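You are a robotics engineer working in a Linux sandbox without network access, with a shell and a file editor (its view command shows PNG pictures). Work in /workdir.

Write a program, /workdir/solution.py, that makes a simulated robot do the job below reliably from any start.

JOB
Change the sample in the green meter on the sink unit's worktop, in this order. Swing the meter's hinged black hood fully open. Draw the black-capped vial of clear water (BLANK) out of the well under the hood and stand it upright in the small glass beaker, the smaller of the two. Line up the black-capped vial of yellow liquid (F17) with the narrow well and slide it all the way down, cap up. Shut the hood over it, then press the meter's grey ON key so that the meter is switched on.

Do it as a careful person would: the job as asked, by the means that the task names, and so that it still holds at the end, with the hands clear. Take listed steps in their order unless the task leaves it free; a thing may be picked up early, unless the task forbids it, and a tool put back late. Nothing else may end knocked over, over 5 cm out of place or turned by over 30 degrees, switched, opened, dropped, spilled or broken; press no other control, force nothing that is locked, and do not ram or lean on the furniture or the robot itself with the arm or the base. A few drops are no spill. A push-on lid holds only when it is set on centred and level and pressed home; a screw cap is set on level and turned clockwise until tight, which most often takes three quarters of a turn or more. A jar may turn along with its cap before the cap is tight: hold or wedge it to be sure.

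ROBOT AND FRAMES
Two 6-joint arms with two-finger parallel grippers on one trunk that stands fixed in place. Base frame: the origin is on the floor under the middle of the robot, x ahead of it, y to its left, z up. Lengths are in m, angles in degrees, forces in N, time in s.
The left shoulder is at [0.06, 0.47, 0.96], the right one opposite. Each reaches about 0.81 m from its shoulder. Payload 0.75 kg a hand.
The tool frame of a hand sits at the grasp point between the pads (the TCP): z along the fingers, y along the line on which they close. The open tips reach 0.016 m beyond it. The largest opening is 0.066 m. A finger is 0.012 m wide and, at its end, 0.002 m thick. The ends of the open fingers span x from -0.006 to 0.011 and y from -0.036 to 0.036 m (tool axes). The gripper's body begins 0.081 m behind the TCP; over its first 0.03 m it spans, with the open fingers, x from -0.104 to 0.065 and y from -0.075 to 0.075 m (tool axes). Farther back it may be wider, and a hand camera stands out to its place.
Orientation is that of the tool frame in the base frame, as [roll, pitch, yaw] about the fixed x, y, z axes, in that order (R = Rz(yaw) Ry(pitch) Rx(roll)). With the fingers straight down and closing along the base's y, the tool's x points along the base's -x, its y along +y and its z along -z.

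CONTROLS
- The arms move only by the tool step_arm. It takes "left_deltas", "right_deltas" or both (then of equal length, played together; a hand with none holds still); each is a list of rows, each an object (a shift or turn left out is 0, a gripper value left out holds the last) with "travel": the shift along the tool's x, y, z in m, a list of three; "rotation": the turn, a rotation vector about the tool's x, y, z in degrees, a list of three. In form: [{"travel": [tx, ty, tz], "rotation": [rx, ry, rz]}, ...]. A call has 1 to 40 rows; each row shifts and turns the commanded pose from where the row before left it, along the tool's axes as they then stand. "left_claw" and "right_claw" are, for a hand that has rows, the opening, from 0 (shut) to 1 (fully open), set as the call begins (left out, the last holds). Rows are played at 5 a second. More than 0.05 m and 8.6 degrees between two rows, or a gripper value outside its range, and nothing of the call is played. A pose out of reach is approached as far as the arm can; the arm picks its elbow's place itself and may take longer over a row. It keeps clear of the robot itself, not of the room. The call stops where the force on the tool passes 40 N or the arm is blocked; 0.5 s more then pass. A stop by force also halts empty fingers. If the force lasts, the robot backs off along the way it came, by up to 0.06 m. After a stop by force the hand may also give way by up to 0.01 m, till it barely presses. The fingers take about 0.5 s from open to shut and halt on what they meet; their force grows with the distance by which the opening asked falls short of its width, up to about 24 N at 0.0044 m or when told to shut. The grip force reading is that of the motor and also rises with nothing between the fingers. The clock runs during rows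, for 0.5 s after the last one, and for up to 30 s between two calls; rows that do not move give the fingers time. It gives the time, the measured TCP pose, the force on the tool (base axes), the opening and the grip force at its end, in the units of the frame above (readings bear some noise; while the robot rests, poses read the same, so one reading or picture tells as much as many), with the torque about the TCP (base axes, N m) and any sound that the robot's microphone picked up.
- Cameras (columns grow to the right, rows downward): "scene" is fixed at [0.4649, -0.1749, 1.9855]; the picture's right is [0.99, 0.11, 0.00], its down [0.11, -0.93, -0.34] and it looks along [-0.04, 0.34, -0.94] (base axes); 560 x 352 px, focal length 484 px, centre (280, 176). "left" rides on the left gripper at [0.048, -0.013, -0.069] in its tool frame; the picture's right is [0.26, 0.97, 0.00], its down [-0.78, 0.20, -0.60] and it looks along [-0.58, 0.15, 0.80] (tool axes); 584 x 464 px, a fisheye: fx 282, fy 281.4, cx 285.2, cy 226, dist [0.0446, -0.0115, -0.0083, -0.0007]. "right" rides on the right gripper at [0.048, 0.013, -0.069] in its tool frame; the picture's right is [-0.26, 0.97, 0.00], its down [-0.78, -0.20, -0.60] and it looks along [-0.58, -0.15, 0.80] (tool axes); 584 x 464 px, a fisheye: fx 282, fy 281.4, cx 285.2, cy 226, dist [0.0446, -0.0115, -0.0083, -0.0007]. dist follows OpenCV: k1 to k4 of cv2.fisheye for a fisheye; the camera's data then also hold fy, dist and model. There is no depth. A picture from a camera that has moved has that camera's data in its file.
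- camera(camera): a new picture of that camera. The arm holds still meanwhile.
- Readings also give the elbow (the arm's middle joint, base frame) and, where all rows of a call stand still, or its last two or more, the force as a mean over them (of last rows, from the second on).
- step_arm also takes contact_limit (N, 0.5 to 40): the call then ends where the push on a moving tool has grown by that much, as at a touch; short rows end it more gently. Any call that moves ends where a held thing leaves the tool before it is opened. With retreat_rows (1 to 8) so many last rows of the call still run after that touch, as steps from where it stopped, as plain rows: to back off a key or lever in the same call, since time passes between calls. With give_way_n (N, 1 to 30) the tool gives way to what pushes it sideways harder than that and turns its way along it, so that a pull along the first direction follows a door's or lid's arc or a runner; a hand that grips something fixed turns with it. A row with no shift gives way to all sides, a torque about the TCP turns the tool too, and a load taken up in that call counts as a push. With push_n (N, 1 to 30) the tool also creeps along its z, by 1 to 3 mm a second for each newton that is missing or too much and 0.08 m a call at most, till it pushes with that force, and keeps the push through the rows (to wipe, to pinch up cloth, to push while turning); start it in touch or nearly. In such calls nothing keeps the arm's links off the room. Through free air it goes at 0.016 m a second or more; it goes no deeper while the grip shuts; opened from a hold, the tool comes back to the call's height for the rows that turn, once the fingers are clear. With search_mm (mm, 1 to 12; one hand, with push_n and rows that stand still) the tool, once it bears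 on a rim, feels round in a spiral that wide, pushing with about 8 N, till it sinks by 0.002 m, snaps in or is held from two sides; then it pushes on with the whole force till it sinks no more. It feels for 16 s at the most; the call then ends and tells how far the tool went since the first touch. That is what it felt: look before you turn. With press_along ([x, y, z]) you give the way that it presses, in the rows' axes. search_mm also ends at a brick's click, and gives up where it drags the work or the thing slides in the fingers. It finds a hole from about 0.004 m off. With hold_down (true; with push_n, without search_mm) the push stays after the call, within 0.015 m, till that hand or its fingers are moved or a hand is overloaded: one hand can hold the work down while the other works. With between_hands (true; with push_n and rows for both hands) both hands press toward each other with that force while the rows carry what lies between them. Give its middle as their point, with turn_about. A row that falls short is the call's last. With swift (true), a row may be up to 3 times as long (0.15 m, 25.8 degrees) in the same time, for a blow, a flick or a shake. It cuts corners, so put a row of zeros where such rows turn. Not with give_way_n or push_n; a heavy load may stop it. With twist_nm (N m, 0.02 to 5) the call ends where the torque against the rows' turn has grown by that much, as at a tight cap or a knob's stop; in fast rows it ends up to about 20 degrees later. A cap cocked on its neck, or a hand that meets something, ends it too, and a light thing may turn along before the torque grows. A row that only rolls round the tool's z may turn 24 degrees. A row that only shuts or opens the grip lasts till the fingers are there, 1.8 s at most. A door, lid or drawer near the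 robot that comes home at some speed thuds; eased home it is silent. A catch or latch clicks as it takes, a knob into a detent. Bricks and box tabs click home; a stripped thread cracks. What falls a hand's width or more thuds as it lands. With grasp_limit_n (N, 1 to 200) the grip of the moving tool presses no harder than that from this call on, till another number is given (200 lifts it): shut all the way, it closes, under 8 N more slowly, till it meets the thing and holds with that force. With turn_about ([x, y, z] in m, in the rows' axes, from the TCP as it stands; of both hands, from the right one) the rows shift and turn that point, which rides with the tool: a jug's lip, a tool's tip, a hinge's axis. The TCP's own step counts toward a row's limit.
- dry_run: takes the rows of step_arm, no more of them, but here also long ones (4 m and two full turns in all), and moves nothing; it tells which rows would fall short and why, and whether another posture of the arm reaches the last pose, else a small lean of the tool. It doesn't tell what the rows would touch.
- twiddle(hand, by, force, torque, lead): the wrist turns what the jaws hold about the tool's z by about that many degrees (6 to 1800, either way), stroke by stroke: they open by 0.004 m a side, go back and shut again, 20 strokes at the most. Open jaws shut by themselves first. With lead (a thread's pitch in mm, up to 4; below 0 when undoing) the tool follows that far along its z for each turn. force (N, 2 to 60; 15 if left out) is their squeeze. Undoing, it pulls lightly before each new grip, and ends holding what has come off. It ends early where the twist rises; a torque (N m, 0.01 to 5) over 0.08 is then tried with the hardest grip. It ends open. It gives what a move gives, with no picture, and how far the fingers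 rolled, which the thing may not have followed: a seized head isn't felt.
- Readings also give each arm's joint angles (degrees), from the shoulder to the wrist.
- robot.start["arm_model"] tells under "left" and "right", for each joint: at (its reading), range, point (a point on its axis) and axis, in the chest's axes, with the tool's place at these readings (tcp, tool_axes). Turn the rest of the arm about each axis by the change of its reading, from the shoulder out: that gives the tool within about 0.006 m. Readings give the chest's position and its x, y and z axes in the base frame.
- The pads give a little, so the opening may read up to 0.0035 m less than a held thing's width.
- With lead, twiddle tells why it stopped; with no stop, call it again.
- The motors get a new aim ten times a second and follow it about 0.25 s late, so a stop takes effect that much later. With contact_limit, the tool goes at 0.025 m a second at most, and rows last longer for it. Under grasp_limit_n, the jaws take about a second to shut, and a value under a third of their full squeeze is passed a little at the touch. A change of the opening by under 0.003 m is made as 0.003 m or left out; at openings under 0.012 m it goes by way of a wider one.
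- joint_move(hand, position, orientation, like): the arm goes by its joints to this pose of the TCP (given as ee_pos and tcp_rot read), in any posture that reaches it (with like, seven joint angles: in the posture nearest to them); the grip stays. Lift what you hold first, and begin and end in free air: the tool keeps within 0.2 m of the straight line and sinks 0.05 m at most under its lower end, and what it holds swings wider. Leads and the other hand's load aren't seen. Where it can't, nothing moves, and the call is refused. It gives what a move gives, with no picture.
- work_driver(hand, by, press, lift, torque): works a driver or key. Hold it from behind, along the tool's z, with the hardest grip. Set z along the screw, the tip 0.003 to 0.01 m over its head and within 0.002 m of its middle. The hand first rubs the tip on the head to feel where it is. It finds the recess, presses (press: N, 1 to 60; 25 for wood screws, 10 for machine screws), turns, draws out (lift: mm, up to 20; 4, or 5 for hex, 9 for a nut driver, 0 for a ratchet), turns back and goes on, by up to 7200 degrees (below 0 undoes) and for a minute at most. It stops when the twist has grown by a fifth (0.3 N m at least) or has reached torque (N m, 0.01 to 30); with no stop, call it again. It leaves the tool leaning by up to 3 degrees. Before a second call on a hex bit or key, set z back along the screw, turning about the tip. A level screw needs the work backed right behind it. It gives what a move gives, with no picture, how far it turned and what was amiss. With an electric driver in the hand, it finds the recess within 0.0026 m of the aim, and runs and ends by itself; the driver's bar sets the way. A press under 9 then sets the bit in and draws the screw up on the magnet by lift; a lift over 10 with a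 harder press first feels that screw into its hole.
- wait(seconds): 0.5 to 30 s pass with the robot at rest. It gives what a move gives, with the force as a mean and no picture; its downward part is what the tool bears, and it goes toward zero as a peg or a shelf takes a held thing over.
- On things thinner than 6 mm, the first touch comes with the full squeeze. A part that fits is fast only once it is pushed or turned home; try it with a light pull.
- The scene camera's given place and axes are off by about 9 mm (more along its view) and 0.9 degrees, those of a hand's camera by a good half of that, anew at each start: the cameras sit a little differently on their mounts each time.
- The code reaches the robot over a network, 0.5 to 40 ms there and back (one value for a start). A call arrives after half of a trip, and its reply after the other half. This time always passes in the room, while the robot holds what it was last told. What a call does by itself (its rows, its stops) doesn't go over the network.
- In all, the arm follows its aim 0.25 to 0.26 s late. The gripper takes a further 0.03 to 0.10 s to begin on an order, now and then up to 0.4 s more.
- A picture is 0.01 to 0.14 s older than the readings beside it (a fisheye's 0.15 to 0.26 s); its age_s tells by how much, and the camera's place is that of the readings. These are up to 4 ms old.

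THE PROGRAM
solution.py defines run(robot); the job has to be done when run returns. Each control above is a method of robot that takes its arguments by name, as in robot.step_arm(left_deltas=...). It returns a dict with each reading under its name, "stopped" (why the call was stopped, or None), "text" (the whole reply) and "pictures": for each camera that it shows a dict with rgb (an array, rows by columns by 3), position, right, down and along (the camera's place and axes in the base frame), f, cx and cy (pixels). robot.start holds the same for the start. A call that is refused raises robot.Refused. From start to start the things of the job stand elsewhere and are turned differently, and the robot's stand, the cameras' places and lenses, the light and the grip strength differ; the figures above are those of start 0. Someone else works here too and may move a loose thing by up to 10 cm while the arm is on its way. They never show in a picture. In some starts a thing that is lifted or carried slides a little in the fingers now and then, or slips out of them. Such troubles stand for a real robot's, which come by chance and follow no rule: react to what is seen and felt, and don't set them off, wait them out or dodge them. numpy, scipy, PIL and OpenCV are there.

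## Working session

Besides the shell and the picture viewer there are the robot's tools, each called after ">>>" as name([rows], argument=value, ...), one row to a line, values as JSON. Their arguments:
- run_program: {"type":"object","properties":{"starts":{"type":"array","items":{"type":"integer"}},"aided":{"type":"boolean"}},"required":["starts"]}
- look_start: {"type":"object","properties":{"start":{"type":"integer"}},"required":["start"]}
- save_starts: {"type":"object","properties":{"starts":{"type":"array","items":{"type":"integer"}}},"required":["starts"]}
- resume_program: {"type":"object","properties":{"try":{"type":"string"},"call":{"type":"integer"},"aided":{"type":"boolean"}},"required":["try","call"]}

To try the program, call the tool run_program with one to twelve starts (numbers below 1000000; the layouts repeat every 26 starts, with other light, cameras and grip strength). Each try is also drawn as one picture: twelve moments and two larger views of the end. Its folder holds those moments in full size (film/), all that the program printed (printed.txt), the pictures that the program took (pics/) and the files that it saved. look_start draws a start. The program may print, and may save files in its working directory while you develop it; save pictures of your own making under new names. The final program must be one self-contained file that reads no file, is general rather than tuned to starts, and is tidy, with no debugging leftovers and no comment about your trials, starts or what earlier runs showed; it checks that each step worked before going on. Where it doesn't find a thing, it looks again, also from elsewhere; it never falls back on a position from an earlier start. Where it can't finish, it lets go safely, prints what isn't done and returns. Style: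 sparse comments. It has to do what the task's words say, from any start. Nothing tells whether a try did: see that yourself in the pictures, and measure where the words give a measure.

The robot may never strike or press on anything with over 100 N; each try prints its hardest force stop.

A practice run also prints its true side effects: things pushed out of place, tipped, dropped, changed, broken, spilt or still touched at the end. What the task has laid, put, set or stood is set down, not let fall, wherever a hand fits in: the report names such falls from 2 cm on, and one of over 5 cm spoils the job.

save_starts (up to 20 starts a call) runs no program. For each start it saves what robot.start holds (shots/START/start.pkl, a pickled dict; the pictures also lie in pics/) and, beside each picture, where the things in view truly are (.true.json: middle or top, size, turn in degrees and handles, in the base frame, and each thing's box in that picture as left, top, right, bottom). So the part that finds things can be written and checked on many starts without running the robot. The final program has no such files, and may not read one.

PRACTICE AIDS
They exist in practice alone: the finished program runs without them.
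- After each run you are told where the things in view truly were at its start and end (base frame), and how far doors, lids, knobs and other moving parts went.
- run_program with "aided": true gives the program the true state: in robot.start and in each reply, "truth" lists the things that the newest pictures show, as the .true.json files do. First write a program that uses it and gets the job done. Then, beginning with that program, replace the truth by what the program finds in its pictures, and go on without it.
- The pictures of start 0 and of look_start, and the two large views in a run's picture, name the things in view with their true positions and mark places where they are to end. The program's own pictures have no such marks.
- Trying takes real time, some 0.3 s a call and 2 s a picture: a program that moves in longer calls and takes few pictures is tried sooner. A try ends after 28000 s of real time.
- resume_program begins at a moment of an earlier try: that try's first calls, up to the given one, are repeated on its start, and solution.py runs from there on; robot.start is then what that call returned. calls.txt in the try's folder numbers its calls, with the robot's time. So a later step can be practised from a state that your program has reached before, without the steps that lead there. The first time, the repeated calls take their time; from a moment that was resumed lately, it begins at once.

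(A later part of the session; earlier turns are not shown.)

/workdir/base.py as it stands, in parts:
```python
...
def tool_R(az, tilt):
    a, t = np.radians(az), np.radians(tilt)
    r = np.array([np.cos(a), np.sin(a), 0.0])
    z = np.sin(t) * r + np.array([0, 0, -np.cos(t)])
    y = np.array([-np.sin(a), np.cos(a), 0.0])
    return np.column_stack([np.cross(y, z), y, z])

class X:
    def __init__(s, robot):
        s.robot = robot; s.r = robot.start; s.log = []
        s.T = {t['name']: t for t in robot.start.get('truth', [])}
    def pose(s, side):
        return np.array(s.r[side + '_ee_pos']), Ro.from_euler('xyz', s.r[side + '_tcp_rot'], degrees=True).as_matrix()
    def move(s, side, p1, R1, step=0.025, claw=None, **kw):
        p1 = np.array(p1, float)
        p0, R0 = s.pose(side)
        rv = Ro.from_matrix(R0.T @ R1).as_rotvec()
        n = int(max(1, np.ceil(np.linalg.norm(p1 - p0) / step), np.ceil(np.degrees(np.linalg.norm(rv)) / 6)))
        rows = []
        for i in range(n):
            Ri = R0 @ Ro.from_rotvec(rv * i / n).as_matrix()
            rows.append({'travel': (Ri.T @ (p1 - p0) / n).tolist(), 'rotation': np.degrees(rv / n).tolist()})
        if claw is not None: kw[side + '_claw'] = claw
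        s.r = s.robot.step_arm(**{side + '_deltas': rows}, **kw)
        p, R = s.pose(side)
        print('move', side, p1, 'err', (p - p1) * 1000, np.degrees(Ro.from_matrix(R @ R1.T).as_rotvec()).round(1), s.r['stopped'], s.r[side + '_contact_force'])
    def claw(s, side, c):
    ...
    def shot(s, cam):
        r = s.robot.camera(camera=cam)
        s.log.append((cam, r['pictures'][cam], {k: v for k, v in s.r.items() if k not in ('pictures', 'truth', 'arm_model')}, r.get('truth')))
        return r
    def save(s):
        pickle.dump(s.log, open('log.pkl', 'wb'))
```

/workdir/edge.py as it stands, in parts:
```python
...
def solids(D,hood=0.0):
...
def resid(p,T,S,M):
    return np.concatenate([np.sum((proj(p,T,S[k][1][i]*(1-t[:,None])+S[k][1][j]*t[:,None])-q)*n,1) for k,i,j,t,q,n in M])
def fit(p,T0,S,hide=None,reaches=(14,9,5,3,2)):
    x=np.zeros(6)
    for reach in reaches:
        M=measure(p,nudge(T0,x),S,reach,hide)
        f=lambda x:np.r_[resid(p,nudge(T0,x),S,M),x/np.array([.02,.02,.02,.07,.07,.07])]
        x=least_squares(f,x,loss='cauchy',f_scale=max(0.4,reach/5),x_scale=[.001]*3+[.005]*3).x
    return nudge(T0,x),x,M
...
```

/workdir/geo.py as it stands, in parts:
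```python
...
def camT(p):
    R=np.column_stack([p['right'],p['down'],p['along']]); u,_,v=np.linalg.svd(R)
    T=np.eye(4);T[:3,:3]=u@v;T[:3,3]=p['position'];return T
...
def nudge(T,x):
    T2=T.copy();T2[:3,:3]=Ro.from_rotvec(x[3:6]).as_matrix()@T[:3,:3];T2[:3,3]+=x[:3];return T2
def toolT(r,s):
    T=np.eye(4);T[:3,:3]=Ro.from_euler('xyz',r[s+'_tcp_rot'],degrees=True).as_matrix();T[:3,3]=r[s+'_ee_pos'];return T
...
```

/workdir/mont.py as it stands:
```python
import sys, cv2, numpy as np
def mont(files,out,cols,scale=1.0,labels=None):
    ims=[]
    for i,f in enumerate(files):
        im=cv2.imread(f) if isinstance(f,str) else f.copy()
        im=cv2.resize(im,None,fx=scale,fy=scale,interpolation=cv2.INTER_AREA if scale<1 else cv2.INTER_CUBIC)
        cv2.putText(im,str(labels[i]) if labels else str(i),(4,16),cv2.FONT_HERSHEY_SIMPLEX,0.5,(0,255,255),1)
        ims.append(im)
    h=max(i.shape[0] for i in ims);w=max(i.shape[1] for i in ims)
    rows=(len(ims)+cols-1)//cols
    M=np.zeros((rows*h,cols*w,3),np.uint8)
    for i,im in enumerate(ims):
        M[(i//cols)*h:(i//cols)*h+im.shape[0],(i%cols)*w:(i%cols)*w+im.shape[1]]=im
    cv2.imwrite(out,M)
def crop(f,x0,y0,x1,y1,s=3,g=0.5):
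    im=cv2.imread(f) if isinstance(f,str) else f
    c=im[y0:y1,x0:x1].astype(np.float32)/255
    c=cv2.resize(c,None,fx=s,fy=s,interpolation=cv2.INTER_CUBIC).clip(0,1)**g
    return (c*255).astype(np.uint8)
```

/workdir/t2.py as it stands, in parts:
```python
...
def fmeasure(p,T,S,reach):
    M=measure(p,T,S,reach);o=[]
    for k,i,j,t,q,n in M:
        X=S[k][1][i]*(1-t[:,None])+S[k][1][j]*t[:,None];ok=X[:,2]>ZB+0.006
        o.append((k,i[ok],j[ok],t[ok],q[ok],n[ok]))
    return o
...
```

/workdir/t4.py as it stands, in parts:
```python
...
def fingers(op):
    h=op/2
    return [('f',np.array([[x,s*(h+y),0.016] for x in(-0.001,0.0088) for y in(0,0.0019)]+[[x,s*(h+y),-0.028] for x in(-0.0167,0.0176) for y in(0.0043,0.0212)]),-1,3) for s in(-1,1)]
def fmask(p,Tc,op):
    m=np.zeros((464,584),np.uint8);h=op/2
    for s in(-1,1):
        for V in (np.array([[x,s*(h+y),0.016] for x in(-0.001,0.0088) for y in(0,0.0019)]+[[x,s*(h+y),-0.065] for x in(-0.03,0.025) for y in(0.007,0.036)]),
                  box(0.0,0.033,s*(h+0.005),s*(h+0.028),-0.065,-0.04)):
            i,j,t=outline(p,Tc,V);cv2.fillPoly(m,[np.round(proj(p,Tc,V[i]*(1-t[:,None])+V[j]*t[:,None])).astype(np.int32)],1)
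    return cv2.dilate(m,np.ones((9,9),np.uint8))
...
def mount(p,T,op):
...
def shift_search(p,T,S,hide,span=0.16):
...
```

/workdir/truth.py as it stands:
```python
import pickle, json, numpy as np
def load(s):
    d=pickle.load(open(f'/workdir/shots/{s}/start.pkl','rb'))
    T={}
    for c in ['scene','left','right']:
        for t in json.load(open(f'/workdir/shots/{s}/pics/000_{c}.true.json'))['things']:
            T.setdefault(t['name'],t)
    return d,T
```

```bash
cd /workdir && cat > t5.py <<'E'
from t4 import *
import sys
J=[0,1,3,4,5,6]
class Kin:
    def __init__(s,st,side):
        m=st['arm_model'][side];s.q0=np.radians(np.array(m['at'])[J]);s.pt=np.array(m['point'])[J]+st['chest position'];s.ax=np.array(m['axis'])[J];s.ax/=np.linalg.norm(s.ax,axis=1,keepdims=True)
        s.T0=np.eye(4);s.T0[:3,:3]=Ro.from_matrix(np.array(m['tool_axes']).T).as_matrix();s.T0[:3,3]=np.array(m['tcp'])+st['chest position']
    def fk(s,q):
        T=np.eye(4);Rs=Ro.from_rotvec(s.ax*(q-s.q0)[:,None]).as_matrix();Jm=[]
        for R,p,a in zip(Rs,s.pt,s.ax):
            Jm.append((T[:3,:3]@a,T[:3,:3]@p+T[:3,3]))
            A=np.eye(4);A[:3,:3]=R;A[:3,3]=p-R@p;T=T@A
        T=T@s.T0
        return T,np.array([np.r_[np.cross(a,T[:3,3]-p),a] for a,p in Jm]).T
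def diff(A,B): return np.r_[A[:3,3]-B[:3,3],Ro.from_matrix(A[:3,:3]@B[:3,:3].T).as_rotvec()]
U=np.array([1000]*3+[57.3]*3)
if __name__=='__main__':
  S=solids(D);res={}
  for s in(4,5,7):
    st=pickle.load(open(f'runs/006_start{s}/start.pkl','rb'));log=pickle.load(open(f'runs/006_start{s}/log.pkl','rb'))
    Tr={t['name']:t for t in st['truth']};O=np.r_[np.array(Tr['meter power key']['centre'][:2])+[0.0825,-0.02],0.91]
    for side in('left','right'):
        K=Kin(st,side);L=[l for l in log if l[0]==side]
        Tcs=[mount(l[1],np.linalg.inv(toolT(l[2],side))@camT(l[1]),l[2][side+'_opening']) for l in L]
        dd=np.array([diff(T,Tcs[0]) for T in Tcs]);Tc=nudge(Tcs[0],np.median(dd,0));print(s,side,'mount sd',dd.std(0)*U)
        rows=[]
        for _,p,r,_ in L:
            E=toolT(r,side);q=np.radians(np.array(r[side+'_joint angles'])[J]);Tq,Jm=K.fk(q)
            hide=fmask(p,Tc,r[side+'_opening']);T=E@Tc;T[:3,3]-=O
            T1=shift_search(p,T,S,hide);T1,x,M=fit(p,T1,S,hide);rr=resid(p,T1,S,M);T1[:3,3]+=O;E1=T1@np.linalg.inv(Tc)
            e=diff(E1,E);dq=np.linalg.solve(Jm,e)
            rows.append((q,e,Jm,np.sum(np.abs(rr)<.5),r[side+'_contact_force']))
            if s==4 or side=='left' and s==5:print(np.sum(np.abs(rr)<.5),'fk',np.round(np.linalg.norm(diff(Tq,E)[:3])*1000,1),'q',np.round(np.degrees(q)),'e',np.round(e*U,1),'dq',np.round(np.degrees(dq),2),np.round(r[side+'_contact_force']))
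        res[s,side]=rows
  pickle.dump(res,open('kin.pkl','wb'))
E
time python3 t5.py
```

```text
4 left mount sd [0.9803 1.3477 2.7515 0.1696 0.1057 0.4365]
280 fk 0.3 q [ 42.  -8. 100. -12.  73.  37.] e [ 1.6  5.1  6.3  6.5  0.9 -1.4] dq [ 1.42  2.47 -4.15 -3.9   6.6  -1.27] [ 11. -11.   6.]
146 fk 0.5 q [ 56. -22. 114. -35.  66.  62.] e [15.3  7.8  5.6  7.   0.6 -1.2] dq [-2.29  3.07 -3.97 -0.43  3.87 -7.43] [  7. -10.   8.]
231 fk 0.2 q [ 53.  -8.  93. -19.  78.  50.] e [ 8.  17.2  0.7  6.4 -4.3 -0.9] dq [ 0.95 -0.41  1.33 -7.02  1.41 -1.1 ] [ -8.  10. -10.]
262 fk 0.2 q [ 47.  -9. 100.  -2.  69.   6.] e [ 9.   8.5 -2.3  6.6 -1.5 -0.9] dq [ 0.93  2.29 -2.65 -5.61  4.2  -0.05] [  8. -12.   6.]
197 fk 0.3 q [33. 21. 52.  1. 97. -4.] e [ 2.4  5.4 -3.1  6.   0.9 -1.5] dq [ 1.15  3.49 -5.41 -4.46  5.94 -1.56] [-21.  12. -16.]
225 fk 0.5 q [29. -0. 86.  1. 78. -4.] e [ 8.1  1.5 -4.   6.2  1.3 -2.7] dq [ 1.29  3.97 -4.83 -4.3   5.08 -1.74] [15. -9.  7.]
267 fk 0.4 q [41. 20. 63. -4. 91. 30.] e [ 4.2 14.1  1.3  5.9 -0.9 -2.8] dq [ 0.35  1.05 -1.89 -4.69  3.79 -3.41] [-15.  13. -11.]
287 fk 0.3 q [34.  5. 83. -1. 85.  7.] e [ 7.8  0.1 -2.   6.7  0.6 -1.2] dq [ 1.92  4.14 -5.23 -5.22  5.35  0.49] [ 14. -10.   7.]
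170 fk 0.4 q [ 32. -12. 110.   8.  36. -11.] e [  1.9   0.8 -12.5   7.7   1.5  -3.4] dq [ 0.71  2.74 -3.19 -4.62  6.   -1.76] [12. -9.  5.]
179 fk 0.6 q [ 28. -21. 106.   2.  75.  -4.] e [ 8.9  4.  -6.5  5.2 -0.4 -3.3] dq [ 0.96  2.45 -1.37 -3.85  1.13 -2.77] [  0.  -2. -10.]
212 fk 0.3 q [ 44.  22.  59. -11.  88.  41.] e [ 3.5  8.2 -0.8  6.6 -0.6 -1.7] dq [ 0.93  2.39 -3.5  -4.8   4.91 -2.56] [-16.  16. -12.]
277 fk 0.8 q [ 37.  -9. 106.   0.  60.  -1.] e [ 6.   6.1 -5.7  6.3 -0.  -3.1] dq [ 0.66  2.45 -2.42 -4.27  3.69 -2.13] [ 11. -11.   5.]
199 fk 0.2 q [29. 13. 66.  1. 87. -5.] e [ 2.6  6.1 -3.5  5.7  0.9 -2.2] dq [ 0.97  2.64 -3.73 -4.16  4.77 -1.9 ] [-17.   8. -12.]
179 fk 0.6 q [ 35. -29. 118.  -4.  62.   8.] e [14.   4.8 -5.6  6.8  0.9 -2.6] dq [-0.25  4.35 -3.19 -3.32  3.23 -3.61] [10. -4.  7.]
278 fk 0.4 q [51.  4. 84. -5. 85. 37.] e [ 8.7 17.5  1.4  5.7 -2.7 -2.8] dq [ 0.11  0.12 -0.32 -5.31  2.74 -3.  ] [-9. 12. -8.]
318 fk 0.6 q [39.  7. 81. -2. 89. 29.] e [-0.2  2.3  0.2  6.1 -0.4 -3.1] dq [ 2.19  2.08 -2.82 -4.93  4.26 -1.19] [-13.  10. -10.]
4 right mount sd [0.5246 1.3767 2.061  0.0151 0.0178 0.4039]
148 fk 0.6 q [65. 15. 79. -0. 43. -1.] e [  4.9 -15.2   6.2   2.8   6.2  -2.9] dq [-2.81 -2.39  2.22  7.23  0.28 -0.61] [ -8. -15.  -6.]
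146 fk 0.4 q [60. 17. 72. -3. 45.  4.] e [  0.6 -10.2   2.6   3.4   5.6  -1.6] dq [-2.26 -1.81  2.07  7.08 -0.36 -0.72] [-11. -18.  -8.]
173 fk 0.7 q [ 71.  20.  63. -24.  62.  38.] e [  6.4 -12.8  -1.2   3.    6.   -1.4] dq [-3.11 -2.34  2.55  7.03 -1.38 -0.55] [ -6. -20. -10.]
153 fk 0.4 q [ 73.  23.  61. -26.  70.  47.] e [  4.2 -11.2   0.6   2.9   5.4  -1.1] dq [-2.76 -2.5   2.46  6.37 -1.45 -0.47] [ -6. -22. -10.]
140 fk 0.3 q [59. 23. 57.  1. 70. -2.] e [-1.  -8.2  4.8  3.1  5.2 -2.1] dq [-2.19 -1.79  1.97  5.62 -0.21  1.07] [-12. -20. -12.]
148 fk 0.7 q [62. 29. 46.  4. 77. -8.] e [  2.7 -12.2   7.4   3.    5.3  -1.6] dq [-2.83 -2.72  3.44  6.07 -0.84  0.4 ] [-13. -24. -14.]
146 fk 0.2 q [62. 14. 72. -3. 56.  4.] e [ 1.8 -9.6  4.1  3.3  5.8 -1.7] dq [-2.77 -1.63  1.47  7.17 -0.07 -0.79] [11. 19.  8.]
152 fk 0.6 q [63. 17. 71. -3. 55.  5.] e [  1.7 -11.    6.    3.4   5.7  -2. ] dq [-2.67 -2.05  1.84  6.89 -0.21 -0.49] [ -8. -17.  -7.]
5 left mount sd [0.6123 1.1342 2.0413 0.0455 0.0261 0.3163]
225 fk 0.4 q [46.  6. 87. -4. 68. 12.] e [-6.2 -4.3  6.5 -1.3  1.   3.7] dq [ 0.95 -0.32 -0.85  0.01  1.23  4.8 ] [ 12. -14.   5.]
248 fk 0.5 q [ 56.   8.  79. -11.  75.  34.] e [ 2.1  2.5 -0.5 -2.4 -0.1  1.9] dq [-0.74 -1.32  2.13  0.73 -2.58  1.85] [-8. 14. -9.]
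207 fk 0.7 q [ 67.  -1.  94. -32.  63.  56.] e [-2.  -2.8  0.1 -3.   0.9  2.1] dq [ 0.05 -0.26  0.3   0.63 -1.02  3.39] [  8. -16.   5.]
231 fk 0.4 q [ 64.  14.  64. -18.  84.  46.] e [-2.7 -0.7  1.7 -2.5 -0.7  2.3] dq [ 0.53 -1.43  2.18 -0.61 -2.27  3.79] [ -9.  17. -11.]
220 fk 0.2 q [45. 15. 66.  1. 82. -3.] e [-4.9 -5.7  1.2 -1.6 -0.5  3.9] dq [ 1.22 -1.05  1.61 -0.85 -2.14  5.16] [-12.  12. -12.]
259 fk 0.3 q [48. 23. 55. -0. 94.  5.] e [ 1.2  1.2  5.4 -2.7 -1.7  2.7] dq [-0.27 -2.64  3.43  0.17 -3.88  2.51] [-13.  17. -11.]
152 fk 0.3 q [48.  7. 90.  4. 39. -7.] e [-2.6 -0.5  3.6 -1.1  2.2  2.2] dq [ 0.27 -0.11 -0.79 -0.25  1.43  3.71] [ 12. -14.   3.]
195 fk 0.7 q [48. -4. 90.  2. 75. -4.] e [ 3.2 -6.8  0.6 -2.7 -0.6  2.8] dq [ 0.18 -0.21  0.68  0.29 -2.95  3.12] [ 2.  0. -9.]
218 fk 0.5 q [51.  6. 85.  1. 65. -2.] e [-4.1  3.   5.7 -1.7  0.5  3.1] dq [ 0.15 -1.61  1.3   0.01 -0.73  3.52] [-9. 13. -6.]
206 fk 0.4 q [ 54. -10. 103.  -5.  58.   9.] e [ 1.8 -5.6  2.  -2.   0.7  2.3] dq [ 0.11  0.47 -0.54  0.29 -0.93  2.86] [  9. -11.   7.]
319 fk 0.4 q [53. 28. 48. -2. 99. 28.] e [-4.5  0.2  3.5 -1.9 -1.8  2.4] dq [ 0.61 -3.35  5.04 -0.5  -4.22  3.07] [-14.  18. -11.]
202 fk 0.2 q [ 53.  12.  89. -12.  36.  16.] e [-4.1 -2.   3.6 -2.1  1.8  2.5] dq [ 0.49 -0.39 -0.07 -0.03  0.31  4.01] [ 11. -16.   2.]
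146 fk 0.5 q [ 55.   9.  92. -33.  39.  46.] e [-3.3 -5.6  1.2 -2.8  1.6 -0.2] dq [-0.16 -0.17 -0.04  2.87 -1.46 -0.06] [ 11. -15.   2.]
191 fk 0.3 q [ 66.   8.  81. -26.  58.  41.] e [ 0.6 -1.7  0.1 -3.   0.4  2.1] dq [-0.02 -0.46  1.13 -0.49 -1.99  3.88] [-1.  4. -9.]
223 fk 0.2 q [55.  8. 77. -2. 78.  9.] e [-1.7 -3.3  1.7 -2.1 -0.5  3.1] dq [ 0.52 -0.92  1.25 -0.26 -2.18  3.85] [-10.  13.  -9.]
130 fk 0.3 q [ 48.   3.  98. -17.  34.  23.] e [-5.3 -3.   4.4 -2.   1.9  1.1] dq [ 0.34 -0.44 -0.5   2.02  0.93  1.15] [ 11. -14.   3.]
5 right mount sd [0.0357 0.0386 0.0202 0.0199 0.0213 0.0145]
7 left mount sd [0.4578 1.0703 1.6518 0.04   0.013  0.3021]
7 right mount sd [0.5303 1.0654 1.9267 0.0945 0.1538 0.318 ]
real	0m19.057s
user	0m18.185s
sys	0m0.922s
```

```bash
cd /workdir && cat > t6.py <<'E'
from t5 import *
res=pickle.load(open('kin.pkl','rb'))
W=np.array([1/.001]*3+[1/.004]*3)
for (s,side),rows in res.items():
    if side!='left':continue
    st=pickle.load(open(f'runs/006_start{s}/start.pkl','rb'));K=Kin(st,side)
    qp=K.q0;A=[];b=[]
    for q,e,Jm,n,f in rows:
        T,_=K.fk(q);R=T[:3,:3];Bm=np.zeros((6,6));Bm[:3,:3]=R;Bm[3:,3:]=R
        sg=np.clip((q-qp)/np.radians(1.5),-1,1);qp=q
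        g=Jm[2]
        A.append(np.c_[Jm,Bm,Jm*sg,Jm[:,1:5]*(g[1:5]-np.array([-.4,-.35,0,-.1]))*3]*W[:,None]);b.append(e*W)
    A=np.concatenate(A);b=np.concatenate(b)
    for name,pr in(('off',np.r_[[.05]*6,[.002]*3,[.007]*3,[1e-6]*6,[1e-6]*4]),('+lash',np.r_[[.05]*6,[.002]*3,[.007]*3,[.02]*6,[1e-6]*4]),('+sag',np.r_[[.05]*6,[.002]*3,[.007]*3,[.02]*6,[.02]*4]),('+mount',np.r_[[.05]*6,[.02]*3,[.07]*3,[.02]*6,[.02]*4])):
        x=np.linalg.solve(A.T@A+np.diag(1/pr**2),A.T@b);r=(b-A@x).reshape(-1,6)/W*U
        print(s,name,'rms',np.round(r.std(0),2),'dq',np.round(np.degrees(x[:6]),1),'m',np.round(x[6:12]*U,1),'lash',np.round(np.degrees(x[12:18]),2),'sag',np.round(np.degrees(x[18:]),2))
E
python3 t6.py
```

```text
4 off rms [3.29 4.64 3.49 0.51 1.23 0.72] dq [ 1.6  1.  -0.9 -4.4  3.6 -1.3] m [-8.3  4.1  1.  -0.3  0.   0. ] lash [-0. -0.  0. -0. -0. -0.] sag [ 0. -0. -0. -0.]
4 +lash rms [2.67 4.08 2.91 0.45 1.   0.59] dq [ 1.4  1.8 -1.5 -4.2  3.7 -1.5] m [-6.2  5.2 -2.2 -0.4 -0.5  0. ] lash [-0.46 -0.64 -0.46 -0.6  -0.45 -0.91] sag [-0. -0.  0. -0.]
4 +sag rms [2.65 4.03 2.14 0.43 1.02 0.59] dq [ 1.5  1.7 -1.7 -4.1  3.7 -1.4] m [-5.9  6.  -0.3 -0.5 -0.3  0. ] lash [-0.44 -0.55 -0.54 -0.6  -0.45 -0.9 ] sag [-0.1  -3.31  0.6   1.19]
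4 +mount rms [2.69 4.03 2.14 0.42 1.02 0.59] dq [ 1.6  1.6 -1.6 -4.1  3.7 -0.5] m [-6.9  6.8 -0.6 -0.6 -0.4  0.9] lash [-0.43 -0.55 -0.54 -0.61 -0.44 -0.89] sag [-0.11 -3.32  0.34  1.11]
5 off rms [2.82 2.96 2.09 0.69 0.79 0.58] dq [ 0.4 -0.9  0.9 -0.  -1.5  3.4] m [ 0.   0.5  0.9  0.   0.2 -0.1] lash [-0. -0.  0. -0. -0. -0.] sag [-0. -0.  0. -0.]
5 +lash rms [1.69 2.43 2.61 0.56 0.46 0.35] dq [ 0.5 -1.   1.1 -0.  -1.8  3.6] m [-0.4  2.2  0.2 -0.2  0.3 -0.1] lash [-0.32 -0.41 -0.42 -0.39 -0.67 -0.56] sag [-0. -0.  0. -0.]
5 +sag rms [1.82 2.53 2.59 0.47 0.4  0.36] dq [ 0.6 -1.3  1.2 -0.1 -1.7  3.7] m [-0.2  2.6  1.6 -0.3  0.5 -0.1] lash [-0.3  -0.38 -0.43 -0.39 -0.6  -0.55] sag [-0.47 -0.04  0.47 -1.88]
5 +mount rms [1.81 2.56 2.58 0.47 0.38 0.36] dq [ 0.7 -1.4  1.2 -0.  -1.9  1.3] m [ 0.4  3.6  2.4 -0.4  0.8 -2.5] lash [-0.3  -0.37 -0.42 -0.4  -0.6  -0.55] sag [-0.47 -0.22  1.09 -1.93]
7 off rms [4.13 5.12 2.79 0.79 1.24 0.5 ] dq [ 0.8 -1.3  2.3 -1.4 -2.9  0.2] m [-2.5 -1.9 -0.2 -0.6 -0.4 -0. ] lash [-0. -0.  0. -0. -0. -0.] sag [ 0. -0. -0. -0.]
7 +lash rms [2.21 3.92 3.31 0.59 0.74 0.46] dq [ 0.8 -0.8  1.7 -0.9 -3.   0.1] m [-1.4  0.6 -1.8 -1.2 -0.5 -0. ] lash [-0.54 -0.6  -0.67 -0.7  -0.96 -0.82] sag [-0. -0.  0. -0.]
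7 +sag rms [2.29 3.89 3.28 0.55 0.71 0.46] dq [ 0.9 -1.1  1.8 -0.9 -2.9  0.1] m [-1.3  0.8 -0.8 -1.2 -0.3 -0. ] lash [-0.53 -0.64 -0.71 -0.7  -0.87 -0.82] sag [-0.47  0.55  0.29 -2.56]
7 +mount rms [2.3  3.88 3.27 0.54 0.71 0.48] dq [ 0.9 -1.2  1.9 -0.8 -2.9  0. ] m [-1.7  1.3 -1.  -1.3 -0.4 -0.1] lash [-0.54 -0.65 -0.72 -0.71 -0.89 -0.83] sag [-0.53  0.58  0.27 -2.46]
```

```bash
cd /workdir && python3 - <<'E'
s=open('base.py').read()
s=s.replace("""        s.T = {t""","""        s.cmd = {k: s.pose(k) for k in ('left', 'right')}; s.hist = []; s.out = open('notes.txt', 'w')
        s.T = {t""")
s=s.replace("""        p0, R0 = s.pose(side)
        rv""","""        p0, R0 = s.cmd[side]
        rv""")
s=s.replace("""        print('move', side, p1, 'err', (p - p1) * 1000, np.degrees(Ro.from_matrix(R @ R1.T).as_rotvec()).round(1), s.r['stopped'], s.r[side + '_contact_force'])""",
"""        s.cmd[side] = (p1, R1) if not s.r['stopped'] else (p, R)
        s.note(side, 'move')
    def note(s, side, what):
        p, R = s.pose(side); p1, R1 = s.cmd[side]
        s.hist.append((side, what, p1, R1, {k: v for k, v in s.r.items() if k not in ('pictures', 'truth', 'arm_model')}))
        print(what, side, s.r['t'], p1, 'err', ((p - p1) * 1000).round(1), np.degrees(Ro.from_matrix(R @ R1.T).as_rotvec()).round(1), s.r['stopped'], s.r[side + '_contact_force'], file=s.out, flush=True)
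    def wait(s, side, t=0.5):
        s.r = s.robot.wait(seconds=t); s.note(side, 'wait')""")
s=s.replace("pickle.dump(s.log, open('log.pkl', 'wb'))","pickle.dump(s.log, open('log.pkl', 'wb')); pickle.dump(s.hist, open('hist.pkl', 'wb')); pickle.dump(dict(s.robot.start), open('start.pkl', 'wb'))")
open('base.py','w').write(s)
E
cat base.py - > solution.py <<'E'

def run(robot):
    x = X(robot)
    M = np.array(x.T['meter power key']['centre']) + [0.0825, -0.02, 0]
    rng = np.random.default_rng(1)
    side, sh = 'left', np.array([0.06, 0.47, 0.96])
    n = 0
    for k in range(4000):
        p = np.array([M[0] + rng.uniform(-0.14, 0.06), M[1] + rng.uniform(-0.2, 0.12), rng.uniform(1.05, 1.12)])
        az = np.degrees(np.arctan2(p[1] - sh[1], p[0] - sh[0])) + rng.uniform(-10, 10) + (rng.random() < 0.3) * np.sign(sh[1]) * 30
        tilt = rng.uniform(0, 50)
        R = tool_R(az, tilt)
        if np.linalg.norm(p - 0.2 * R[:, 2] - sh) > 0.58: continue
        cam = p + R @ [0.048, 0, -0.069]
        v = R.T @ (M - cam); v /= np.linalg.norm(v)
        if abs(v[1]) > 0.35 or v @ [-0.35, 0, 0.94] < 0.85: continue
        x.move(side, p, R); x.wait(side, 1.0)
        x.shot(side)
        n += 1
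        if n == 16: break
    p = np.array([M[0] - 0.03, M[1] + 0.03, 1.06]); az = np.degrees(np.arctan2(p[1] - sh[1], p[0] - sh[0])); R = tool_R(az, 35)
    x.move(side, p, R); x.wait(side, 1.0); x.wait(side, 3.0); x.wait(side, 6.0); x.shot(side)
    r = np.array([np.cos(np.radians(az)), np.sin(np.radians(az)), 0])
    for d in (np.array([0, 0, 1.0]), -r, R[:, 1]):
        for sg in (1, -1):
            for i in range(8):
                p = p + sg * d * 0.003
                x.move(side, p, R); x.wait(side)
                if i % 2: x.shot(side)
    x.save()
E
```

```text
(no output)
```

>>> run_program(starts=[4,7], aided=true)

```text
start 4: the program ran to its end; ended at 151 s after 173 calls; force stops 0; side effects: none; picture: runs/007_start4/film.png
truly, at the start (base frame, m): meter hood middle [0.487, 0.2, 0.99], turned to -0.0 degrees (shut 0.0, open 100.0); small beaker middle [0.352, -0.007, 0.946], turned 119.0 degrees; sample vial middle [0.469, 0.05, 0.945], turned 90.0 degrees; meter well top [0.489, 0.2, 0.922], turned 0.0 degrees; meter power key middle [0.354, 0.22, 0.963], slid to -0.0 (shut 0.0, open 0.002); meter read key middle [0.354, 0.18, 0.963], slid to -0.0 (shut 0.0, open 0.002); turbidity meter middle [0.436, 0.2, 0.936], turned 0.0 degrees; vial cap middle [0.469, 0.05, 0.977], turned 90.0 degrees; sponge middle [0.4, -0.25, 0.926]
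truly, at the end (base frame, m): meter hood middle [0.487, 0.2, 0.99], turned to -0.0 degrees (shut 0.0, open 100.0); small beaker middle [0.352, -0.007, 0.946], turned 119.0 degrees; sample vial middle [0.469, 0.05, 0.945], turned 90.0 degrees; meter well top [0.489, 0.2, 0.922], turned 0.0 degrees; meter power key middle [0.354, 0.22, 0.963], slid to -0.0 (shut 0.0, open 0.002); meter read key middle [0.354, 0.18, 0.963], slid to -0.0 (shut 0.0, open 0.002); turbidity meter middle [0.436, 0.2, 0.936], turned 0.0 degrees; vial cap middle [0.469, 0.05, 0.977], turned 90.0 degrees; top sink unit drawer middle [0.525, 0.128, 0.787], slid to 0.0 (shut 0.0, open 0.475); sponge middle [0.4, -0.25, 0.926]; jar lid middle [0.789, 0.25, 0.966], turned 90.0 degrees; sugar jar middle [0.789, 0.25, 0.94], turned 90.0 degrees; jar lid middle [0.789, 0.37, 0.966], turned 90.0 degrees; teaspoon middle [0.789, 0.1, 0.917], turned 90.0 degrees; dry yeast jar middle [0.789, 0.37, 0.94], turned 90.0 degrees; second sink unit drawer middle [0.525, 0.128, 0.641], slid to 0.0 (shut 0.0, open 0.475)
truly, parts that move: meter hood turns from 0 (shut) to 100 (open) degrees: -0 at the start, -0 to -0 on the way, -0 at the end; meter power key slides from 0 (shut) to 2 (open) mm: -0 at the start, -0 to -0 on the way, -0 at the end; meter read key slides from 0 (shut) to 2 (open) mm: -0 at the start, -0 to -0 on the way, -0 at the end; top sink unit drawer slides from 0 (shut) to 475 (open) mm: 0 at the start, 0 to 0 on the way, 0 at the end; second sink unit drawer slides from 0 (shut) to 475 (open) mm: 0 at the start, 0 to 0 on the way, 0 at the end

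start 7: the program ran to its end; ended at 149 s after 173 calls; force stops 0; side effects: none; picture: runs/007_start7/film.png
truly, at the start (base frame, m): meter hood middle [0.518, 0.057, 0.99], turned to -0.0 degrees (shut 0.0, open 100.0); small beaker middle [0.344, -0.114, 0.946], turned 167.0 degrees; sample vial middle [0.5, -0.093, 0.945], turned 90.0 degrees; meter power key middle [0.385, 0.077, 0.963], slid to -0.0 (shut 0.0, open 0.002); meter read key middle [0.385, 0.037, 0.963], slid to -0.0 (shut 0.0, open 0.002); vial cap middle [0.5, -0.093, 0.977], turned 90.0 degrees; sponge middle [0.4, -0.3, 0.926]; turbidity meter middle [0.467, 0.057, 0.936], turned 0.0 degrees; dish cloth middle [0.534, 0.603, 0.851], its own corners [[0.665, 0.479, 0.851], [0.662, 0.717, 0.853], [0.419, 0.718, 0.851], [0.422, 0.481, 0.852]], 100% lying open
truly, at the end (base frame, m): meter hood middle [0.518, 0.057, 0.99], turned to -0.0 degrees (shut 0.0, open 100.0); small beaker middle [0.344, -0.114, 0.946], turned 167.0 degrees; sample vial middle [0.5, -0.093, 0.945], turned 90.0 degrees; meter power key middle [0.385, 0.077, 0.963], slid to -0.0 (shut 0.0, open 0.002); meter read key middle [0.385, 0.037, 0.963], slid to -0.0 (shut 0.0, open 0.002); turbidity meter middle [0.467, 0.057, 0.936], turned 0.0 degrees; vial cap middle [0.5, -0.093, 0.977], turned 90.0 degrees; top sink unit drawer middle [0.525, 0.078, 0.787], slid to 0.0 (shut 0.0, open 0.475); sponge middle [0.4, -0.3, 0.926]; jar lid middle [0.82, 0.107, 0.966], turned 90.0 degrees; sugar jar middle [0.82, 0.107, 0.94], turned 90.0 degrees; jar lid middle [0.82, 0.227, 0.966], turned 90.0 degrees; second sink unit drawer middle [0.525, 0.078, 0.641], slid to 0.0 (shut 0.0, open 0.475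); teaspoon middle [0.82, -0.043, 0.917], turned 90.0 degrees; dry yeast jar middle [0.82, 0.227, 0.94], turned 90.0 degrees
truly, parts that move: meter hood turns from 0 (shut) to 100 (open) degrees: -0 at the start, -0 to -0 on the way, -0 at the end; meter power key slides from 0 (shut) to 2 (open) mm: -0 at the start, -0 to -0 on the way, -0 at the end; meter read key slides from 0 (shut) to 2 (open) mm: -0 at the start, -0 to -0 on the way, -0 at the end; top sink unit drawer slides from 0 (shut) to 475 (open) mm: 0 at the start, 0 to 0 on the way, 0 at the end; second sink unit drawer slides from 0 (shut) to 475 (open) mm: 0 at the start, 0 to 0 on the way, 0 at the end
```

```bash
cd /workdir && cat > t7.py <<'E'
from t5 import *
import matplotlib
E
python3 t7.py 2>&1 | tail -1; cat > t7.py <<'E'
from t5 import *
s=7;side='left'
st=pickle.load(open(f'runs/007_start{s}/start.pkl','rb'));K=Kin(st,side);H=pickle.load(open(f'runs/007_start{s}/hist.pkl','rb'))
def ik(T,q):
    for _ in range(20):
        Tq,Jm=K.fk(q);q=q+np.linalg.solve(Jm,diff(T,Tq))
    return q
last=None
for i,(_,what,p1,R1,r) in enumerate(H):
    q=np.radians(np.array(r[side+'_joint angles'])[J]);E=toolT(r,side);C=np.eye(4);C[:3,:3]=R1;C[:3,3]=p1
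    qc=ik(C,q);qm=ik(E,q)
    if (i<12 or 32<=i<36) or (what=='wait' and 32<=i<102):
        Jm=K.fk(q)[1];tau=Jm.T@np.r_[r[side+'_contact_force'],r[side+'_ft_torque']]
        print(what[0],np.round((p1-H[32][2])*1000).astype(int),np.round((E[:3,3]-H[32][2])*1000,1),'qc-q',np.round(np.degrees(qc-qm),2),'tau',np.round(tau[:5],1))
E
python3 t7.py
```

```text
ModuleNotFoundError: No module named 'matplotlib'
m [-8 74  0] [-12.   78.7  -7.8] qc-q [-0.19  0.34 -1.68  0.63 -0.07 -0.1 ] tau [-0.   1.3  5.   0.2  3.5]
w [-8 74  0] [-11.2  77.8  -7.6] qc-q [-0.24  0.09 -1.31  0.72 -0.21 -0.07] tau [-0.5  1.1  4.6  0.1  3.2]
m [-44  22  11] [-46.9  24.1   4.6] qc-q [-0.35  0.18 -1.43  0.56  0.34 -0.1 ] tau [-1.1  1.4  5.2  0.2  3.4]
w [-44  22  11] [-46.8  24.    4.7] qc-q [-0.38  0.11 -1.31  0.65  0.23 -0.14] tau [-0.6  1.3  4.8  0.3  3.1]
m [-80  32  38] [-79.9  28.5  20.5] qc-q [-0.18 -2.14  0.06 -0.13 -0.54  0.13] tau [ 1.6  0.5 -4.3 -0.3 -3.1]
w [-80  32  38] [-80.7  29.   20.2] qc-q [-0.31 -1.91 -0.37  0.14 -0.3  -0.04] tau [ 1.4  0.6 -3.8 -0.3 -2.7]
m [-67 -25  46] [-70.8 -26.7  38.9] qc-q [-0.84 -0.33 -0.9   1.05 -0.14 -0.55] tau [-1.1  2.6  5.9  0.3  4.1]
w [-67 -25  46] [-70.5 -27.2  39.6] qc-q [-0.81 -0.45 -0.57  0.97 -0.25 -0.45] tau [-1.   2.3  5.4  0.2  3.8]
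m [ 7 39 41] [ 5.1 36.7 31.6] qc-q [-0.74 -0.33 -1.08  1.06  0.37 -0.41] tau [0.2 2.2 5.2 0.  3.6]
w [ 7 39 41] [ 5.2 36.6 32. ] qc-q [-0.69 -0.3  -1.06  0.95  0.42 -0.36] tau [0.5 1.7 4.7 0.1 3.3]
m [-9 21 11] [-9.5 21.8  4.1] qc-q [-0.34 -0.   -1.24  0.85  0.5  -0.03] tau [-0.3  2.6  6.  -0.   4.7]
w [-9 21 11] [-9.5 21.7  3.8] qc-q [-0.34 -0.23 -0.9   0.83  0.19 -0.02] tau [-0.2  2.6  5.8 -0.1  4.5]
m [0 0 0] [  2.   -1.4 -23.3] qc-q [-0.19 -2.54  0.31  0.81 -0.88 -0.24] tau [-0.4 -0.6 -5.2 -0.  -3.4]
w [0 0 0] [  1.7  -1.1 -23.1] qc-q [-0.21 -2.23 -0.24  0.88 -0.23 -0.23] tau [-0.5  0.3 -4.8 -0.  -3.3]
w [0 0 0] [  1.1  -1.  -23. ] qc-q [-0.26 -2.13 -0.37  0.92 -0.21 -0.29] tau [ 0.3  0.4 -3.5  0.2 -2.5]
w [0 0 0] [  0.7  -0.9 -21.7] qc-q [-0.26 -1.92 -0.49  0.85 -0.09 -0.17] tau [-0.2  0.6 -2.5  0.  -1.9]
w [0 0 3] [  0.4  -0.7 -21.3] qc-q [-0.27 -1.93 -0.94  0.86  0.27 -0.18] tau [-0.8  3.1  1.4 -0.1 -0.3]
w [0 0 6] [  0.4  -0.8 -17.3] qc-q [-0.28 -1.9  -0.79  0.86  0.09 -0.18] tau [0.2 3.4 2.8 0.1 0.7]
w [0 0 9] [  0.   -0.4 -15.6] qc-q [-0.28 -1.83 -1.1   0.85  0.23 -0.17] tau [0.1 3.7 2.7 0.1 0.5]
w [ 0  0 12] [  0.   -0.4 -13.5] qc-q [-0.28 -1.87 -1.18  0.85  0.25 -0.16] tau [-0.5  4.   2.7 -0.   0.3]
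w [ 0  0 15] [ 0.2 -0.9 -8.8] qc-q [-0.36 -1.8  -1.02  1.01  0.22 -0.31] tau [-0.2  3.3  3.   0.   0.9]
w [ 0  0 18] [ 0.2 -0.7 -6.1] qc-q [-0.34 -1.8  -1.04  0.99  0.14 -0.27] tau [-0.7  3.8  2.7 -0.2  0.4]
w [ 0  0 21] [-0.1 -0.3 -3.6] qc-q [-0.33 -1.68 -1.32  0.98  0.3  -0.25] tau [-0.3  3.9  3.  -0.   0.6]
w [ 0  0 24] [ 0.3 -0.7  0.1] qc-q [-0.33 -1.7  -1.19  0.97  0.29 -0.24] tau [-0.1  3.5  2.6  0.1  0.5]
w [ 0  0 21] [ 0.1 -0.8  0.6] qc-q [-0.36 -1.63 -0.65  0.99 -0.22 -0.28] tau [-0.1  0.7 -1.9  0.  -1.5]
w [ 0  0 18] [ 0.4 -1.4 -0.5] qc-q [-0.38 -1.6  -0.44  1.01 -0.16 -0.32] tau [ 0.4 -1.  -4.6  0.2 -2.9]
w [ 0  0 15] [ 0.3 -1.3 -3.6] qc-q [-0.38 -1.59 -0.47  1.02 -0.14 -0.33] tau [-0.1 -1.1 -4.7  0.  -2.9]
w [ 0  0 12] [ 0.1 -1.4 -5.9] qc-q [-0.39 -1.54 -0.46  0.96 -0.11 -0.23] tau [ 0.4 -0.5 -4.   0.1 -2.5]
w [0 0 9] [-0.4 -0.9 -9.6] qc-q [-0.39 -1.48 -0.64  0.97 -0.08 -0.24] tau [-0.6 -0.8 -4.2 -0.2 -2.5]
w [0 0 6] [ -0.4  -0.6 -12.3] qc-q [-0.36 -1.4  -0.73  0.96  0.03 -0.22] tau [ 0.1 -0.7 -4.5 -0.  -2.8]
w [0 0 3] [ -0.5  -0.5 -14.3] qc-q [-0.36 -1.32 -0.69  0.97  0.01 -0.23] tau [-0.3 -0.8 -4.1 -0.1 -2.4]
w [0 0 0] [ -0.7  -0.6 -17.2] qc-q [-0.39 -1.33 -0.66  0.99 -0.01 -0.28] tau [ 0.  -0.7 -3.7  0.  -2.2]
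w [-2  2  0] [ -2.2   1.1 -21.6] qc-q [-0.38 -1.83 -0.62  0.99 -0.05 -0.27] tau [-0.5  0.1 -4.5 -0.1 -3. ]
w [-4  4  0] [ -3.8   2.7 -24.1] qc-q [-0.35 -2.14 -0.6   0.91  0.05 -0.12] tau [-0.2 -0.6 -5.2 -0.  -3.3]
w [-6  6  0] [ -6.1   5.2 -22.6] qc-q [-0.34 -1.98 -0.6   0.91 -0.02 -0.11] tau [-0.3  0.8 -3.6 -0.1 -2.7]
w [-8  9  0] [ -8.4   7.4 -22.3] qc-q [-0.36 -1.94 -0.61  0.92 -0.04 -0.13] tau [ 0.   0.3 -4.6  0.1 -3.1]
w [-11  11   0] [-10.5   9.5 -22.2] qc-q [-0.36 -1.95 -0.6   0.93 -0.04 -0.14] tau [-0.2  0.  -5.  -0.1 -3.3]
w [-13  13   0] [-12.4  11.2 -22.4] qc-q [-0.39 -2.05 -0.53  0.95 -0.02 -0.18] tau [-0.1  0.4 -4.6  0.  -3.1]
w [-15  15   0] [-14.9  14.  -21.9] qc-q [-0.36 -1.9  -0.66  0.93 -0.04 -0.16] tau [ 0.3  0.4 -4.7  0.1 -3.1]
w [-17  17   0] [-16.1  15.6 -21.5] qc-q [-0.33 -2.09 -0.34  0.91 -0.17 -0.11] tau [-0.2  0.2 -4.5 -0.  -2.9]
w [-15  15   0] [-16.1  15.2 -20.6] qc-q [-0.37 -1.44 -1.12  0.94  0.15 -0.16] tau [-0.1  2.8  3.   0.   1.2]
w [-13  13   0] [-14.4  13.5 -15.7] qc-q [-0.36 -0.89 -1.12  0.92  0.22 -0.15] tau [-0.3  2.2  4.  -0.1  1.9]
w [-11  11   0] [-13.5  12.5 -12.3] qc-q [-0.42 -0.24 -1.55  1.09  0.49 -0.31] tau [-0.   1.8  4.1  0.1  2.1]
w [-8  9  0] [-11.7  11.   -7.1] qc-q [-0.38  0.21 -1.31  1.05  0.2  -0.25] tau [-0.6  1.4  5.1 -0.1  2.9]
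w [-6  6  0] [-9.9  8.3 -7. ] qc-q [-0.46  0.17 -1.25  1.11  0.17 -0.35] tau [0.1 1.7 5.1 0.1 2.9]
w [-4  4  0] [-7.3  6.2 -6.3] qc-q [-0.41  0.18 -1.16  1.06  0.18 -0.27] tau [-0.2  0.9  4.7 -0.1  2.8]
w [-2  2  0] [-5.1  3.8 -6.9] qc-q [-0.42  0.07 -1.09  1.07  0.12 -0.28] tau [-0.1  1.1  4.9 -0.   2.9]
w [0 0 0] [-3.   1.6 -7.1] qc-q [-0.45  0.12 -1.23  1.16  0.31 -0.44] tau [0.1 1.5 5.  0.  2.9]
w [2 2 0] [-0.5  2.7 -6.6] qc-q [-0.48 -0.11 -0.77  1.12 -0.01 -0.35] tau [0.5 0.7 4.6 0.1 2.9]
```

```bash
cd /workdir && cat > t8.py <<'E'
from t5 import *
def mount_multi(L,side):
    T0=np.linalg.inv(toolT(L[0][2],side))@camT(L[0][1])
    xs=np.array([diff(mount(l[1],T0,l[2][side+'_opening']),T0) for l in L]);x=np.median(xs,0)
    for reach in(4,2,2):
        Ms=[fmeasure(l[1],nudge(T0,x),fingers(0.066),reach) for l in L]
        def f(x):
            rr=np.concatenate([resid(l[1],nudge(T0,x),fingers(0.066),M) for l,M in zip(L,Ms)]);c=.4
            return np.r_[np.sign(rr)*c*np.sqrt(np.log1p((rr/c)**2)),x/sig]
        x=least_squares(f,x,x_scale=0.001).x
    print(np.round((xs-x)*U,1)[:8],x*U)
    return nudge(T0,x),T0
S=solids(D);res={}
for s in(4,7):
    st=pickle.load(open(f'runs/007_start{s}/start.pkl','rb'));L=pickle.load(open(f'runs/007_start{s}/log.pkl','rb'));side='left'
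    Tr={t['name']:t for t in st['truth']};O=np.r_[np.array(Tr['meter power key']['centre'][:2])+[0.0825,-0.02],0.91]
    K=Kin(st,side);Tc,T0=mount_multi(L[:16],side);rows=[]
    for i,(_,p,r,_) in enumerate(L):
        E=camT(p)@np.linalg.inv(T0);q=np.radians(np.array(r[side+'_joint angles'])[J]);Tq,Jm=K.fk(q)
        hide=fmask(p,Tc,r[side+'_opening']);T=E@Tc;T[:3,3]-=O
        T1=shift_search(p,T,S,hide);T1,x,M=fit(p,T1,S,hide);rr=resid(p,T1,S,M);T1[:3,3]+=O;E1=T1@np.linalg.inv(Tc)
        e=diff(E1,E);rows.append((q,e,Jm,np.sum(np.abs(rr)<.5),r[side+'_contact_force']))
        if i>=16 and s==7: print(rows[-1][3],np.round(np.degrees(q),1),np.round(e*U,1))
    res[s,side]=rows[:17]
pickle.dump(res,open('kin.pkl','wb'))
E
python3 t8.py; sed -i 's/006_start/007_start/' t6.py; python3 t6.py
```

```text
[[-1.9  2.9  6.8 -0.6 -0.3  0.8]
 [-0.2 -0.3  0.  -0.1  0.1 -0.1]
 [-0.2 -0.2  0.  -0.1  0.1 -0.1]
 [-0.1 -0.3 -0.  -0.1  0.1 -0.1]
 [-0.1 -0.2  0.  -0.1  0.1 -0.1]
 [-2.   3.1  6.6 -0.5 -0.1  0.9]
 [-0.2 -0.3  0.  -0.1  0.1 -0.1]
 [-1.8  3.   6.7 -0.6 -0.3  0.9]] [ 7.9086 -2.5629 -3.7531  0.1491 -0.191   0.2687]
[[-1.7  5.   6.7  0.4 -0.1  1.4]
 [ 0.2  0.6 -0.1  0.3 -0.1  0.2]
 [ 0.2  0.6 -0.1  0.3 -0.1  0.2]
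 [ 0.2  0.6 -0.1  0.3 -0.1  0.2]
 [ 0.1  0.6 -0.2  0.3 -0.   0.2]
 [ 0.1  0.7 -0.2  0.4  0.   0.2]
 [ 0.2  0.6 -0.1  0.3 -0.   0.2]
 [ 0.1  0.6 -0.1  0.3 -0.   0.2]] [ 1.3646 -3.1703 -0.0681 -0.4208  0.1678 -0.8662]
256 [45.7 14.6 80.9 -0.9 52.1  0.2] [-2.5 -5.8  3.  -0.3 -2.6 -0.9]
251 [45.7 14.5 80.2 -0.9 52.9  0.2] [-2.7 -5.8  3.  -0.4 -2.6 -0.9]
252 [45.7 14.4 79.5 -0.9 54.   0.2] [-2.8 -5.8  2.8 -0.4 -2.6 -0.9]
235 [45.7 14.3 78.2 -1.  55.2  0.2] [-2.6 -5.7  3.1 -0.3 -2.6 -0.9]
227 [45.8 14.2 77.2 -1.  56.2  0.2] [-2.2 -5.8  3.1 -0.4 -2.7 -0.8]
222 [45.8 14.2 77.5 -1.  55.6  0.2] [-2.5 -5.8  3.1 -0.4 -2.7 -0.8]
235 [45.8 14.1 78.7 -1.  54.3  0.2] [-2.4 -5.9  3.  -0.4 -2.7 -0.9]
246 [45.8 14.  80.  -1.  53.2  0.2] [-2.7 -5.8  3.1 -0.4 -2.6 -0.9]
253 [45.8 13.9 81.1 -0.9 52.   0.2] [-2.6 -5.6  3.2 -0.4 -2.6 -0.9]
261 [45.8 13.6 82.7 -0.9 51.5  0.1] [-2.8 -5.7  3.2 -0.4 -2.6 -0.9]
269 [45.8 12.2 84.4 -1.  51.1  0.2] [-2.7 -5.8  3.1 -0.4 -2.7 -0.9]
267 [45.8 11.1 85.9 -1.  50.6  0.2] [-2.7 -5.9  3.2 -0.3 -2.6 -0.9]
269 [45.8 10.  87.3 -1.  50.3  0.2] [-2.9 -5.8  3.  -0.4 -2.7 -0.9]
254 [45.8  9.9 86.5 -1.  50.4  0.2] [-2.9 -5.3  2.9 -0.4 -2.7 -0.9]
246 [45.8 10.  85.1 -1.  50.8  0.2] [-2.7 -5.4  3.2 -0.4 -2.7 -0.9]
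246 [45.8 11.3 83.3 -1.1 51.3  0.3] [-2.7 -5.5  3.3 -0.4 -2.6 -0.9]
239 [45.8 12.6 81.6 -1.1 51.7  0.3] [-2.7 -5.9  3.3 -0.3 -2.6 -0.9]
230 [45.1 12.7 81.2 -0.6 52.  -0.6] [-2.6 -5.6  3.2 -0.3 -2.6 -0.9]
227 [44.3 12.8 81.1  0.1 52.  -1.7] [-2.5 -5.5  3.3 -0.3 -2.6 -0.8]
221 [43.5 12.9 81.   0.6 52.  -2.7] [-2.4 -5.4  3.1 -0.3 -2.6 -0.9]
220 [42.6 12.9 81.   1.3 52.  -3.8] [-2.  -5.1  3.2 -0.2 -2.6 -0.8]
224 [43.2 13.  81.   0.9 52.  -3.1] [-2.4 -5.1  3.2 -0.3 -2.7 -0.8]
227 [44.  13.  81.   0.3 52.  -2. ] [-2.6 -5.4  3.2 -0.3 -2.6 -0.9]
228 [44.8 13.  81.1 -0.2 52.  -1.1] [-2.7 -5.6  3.2 -0.3 -2.6 -0.9]
239 [45.7 13.  81.1 -0.9 51.9  0. ] [-2.5 -5.7  3.2 -0.4 -2.6 -0.9]
4 off rms [0.78 1.47 2.66 0.25 0.2  0.15] dq [ 1.   1.5 -1.3 -4.7  3.7 -1.8] m [-4.7 -0.3 -0.9  0.1 -0.1  0. ] lash [ 0. -0.  0. -0. -0. -0.] sag [ 0. -0.  0. -0.]
4 +lash rms [0.74 1.57 1.97 0.24 0.2  0.16] dq [ 1.   1.7 -1.5 -4.6  3.9 -1.8] m [-4.7  0.  -1.1  0.1 -0.2  0. ] lash [ 0.04 -0.1   0.21  0.02  0.2  -0.01] sag [ 0. -0.  0. -0.]
4 +sag rms [0.73 1.5  0.98 0.24 0.21 0.13] dq [ 1.2  1.9 -1.9 -4.7  3.8 -1.6] m [-4.   1.1 -0.2  0.1 -0.1  0. ] lash [ 0.02  0.13  0.2  -0.01  0.18 -0.04] sag [ 1.   -2.76  0.64  2.08]
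4 +mount rms [0.8  1.51 0.97 0.23 0.2  0.13] dq [ 1.2  1.8 -1.8 -4.7  3.8 -0.6] m [-4.8  1.1 -0.4  0.2 -0.2  1.1] lash [ 0.03  0.12  0.19 -0.01  0.17 -0.03] sag [ 0.97 -2.77  0.32  2.13]
7 off rms [0.48 0.57 0.96 0.18 0.12 0.13] dq [ 1.  -0.4  0.7 -1.5 -2.   0.1] m [ 0.8 -0.7 -0.6 -0.2 -0.4 -0. ] lash [ 0.  0. -0.  0.  0. -0.] sag [0. 0. 0. 0.]
7 +lash rms [0.46 0.57 0.81 0.19 0.13 0.13] dq [ 1.  -0.4  0.7 -1.5 -2.   0.1] m [ 0.8 -0.8 -0.7 -0.2 -0.4 -0. ] lash [ 0.01  0.03 -0.03  0.02  0.01 -0.  ] sag [ 0.  0. -0. -0.]
7 +sag rms [0.43 0.55 0.57 0.18 0.13 0.13] dq [ 1.  -0.2  0.6 -1.5 -1.9  0.1] m [ 1.3 -0.8 -1.2 -0.2 -0.4 -0. ] lash [ 0.01  0.02 -0.    0.01  0.02 -0.01] sag [ 0.12  0.83  0.05 -1.05]
7 +mount rms [0.43 0.54 0.56 0.18 0.13 0.14] dq [ 0.9 -0.1  0.6 -1.5 -1.8  0. ] m [ 1.2 -1.  -1.6 -0.2 -0.5 -0.1] lash [ 0.01  0.01 -0.01  0.01  0.02 -0.01] sag [ 0.14  0.9  -0.13 -1.05]
```

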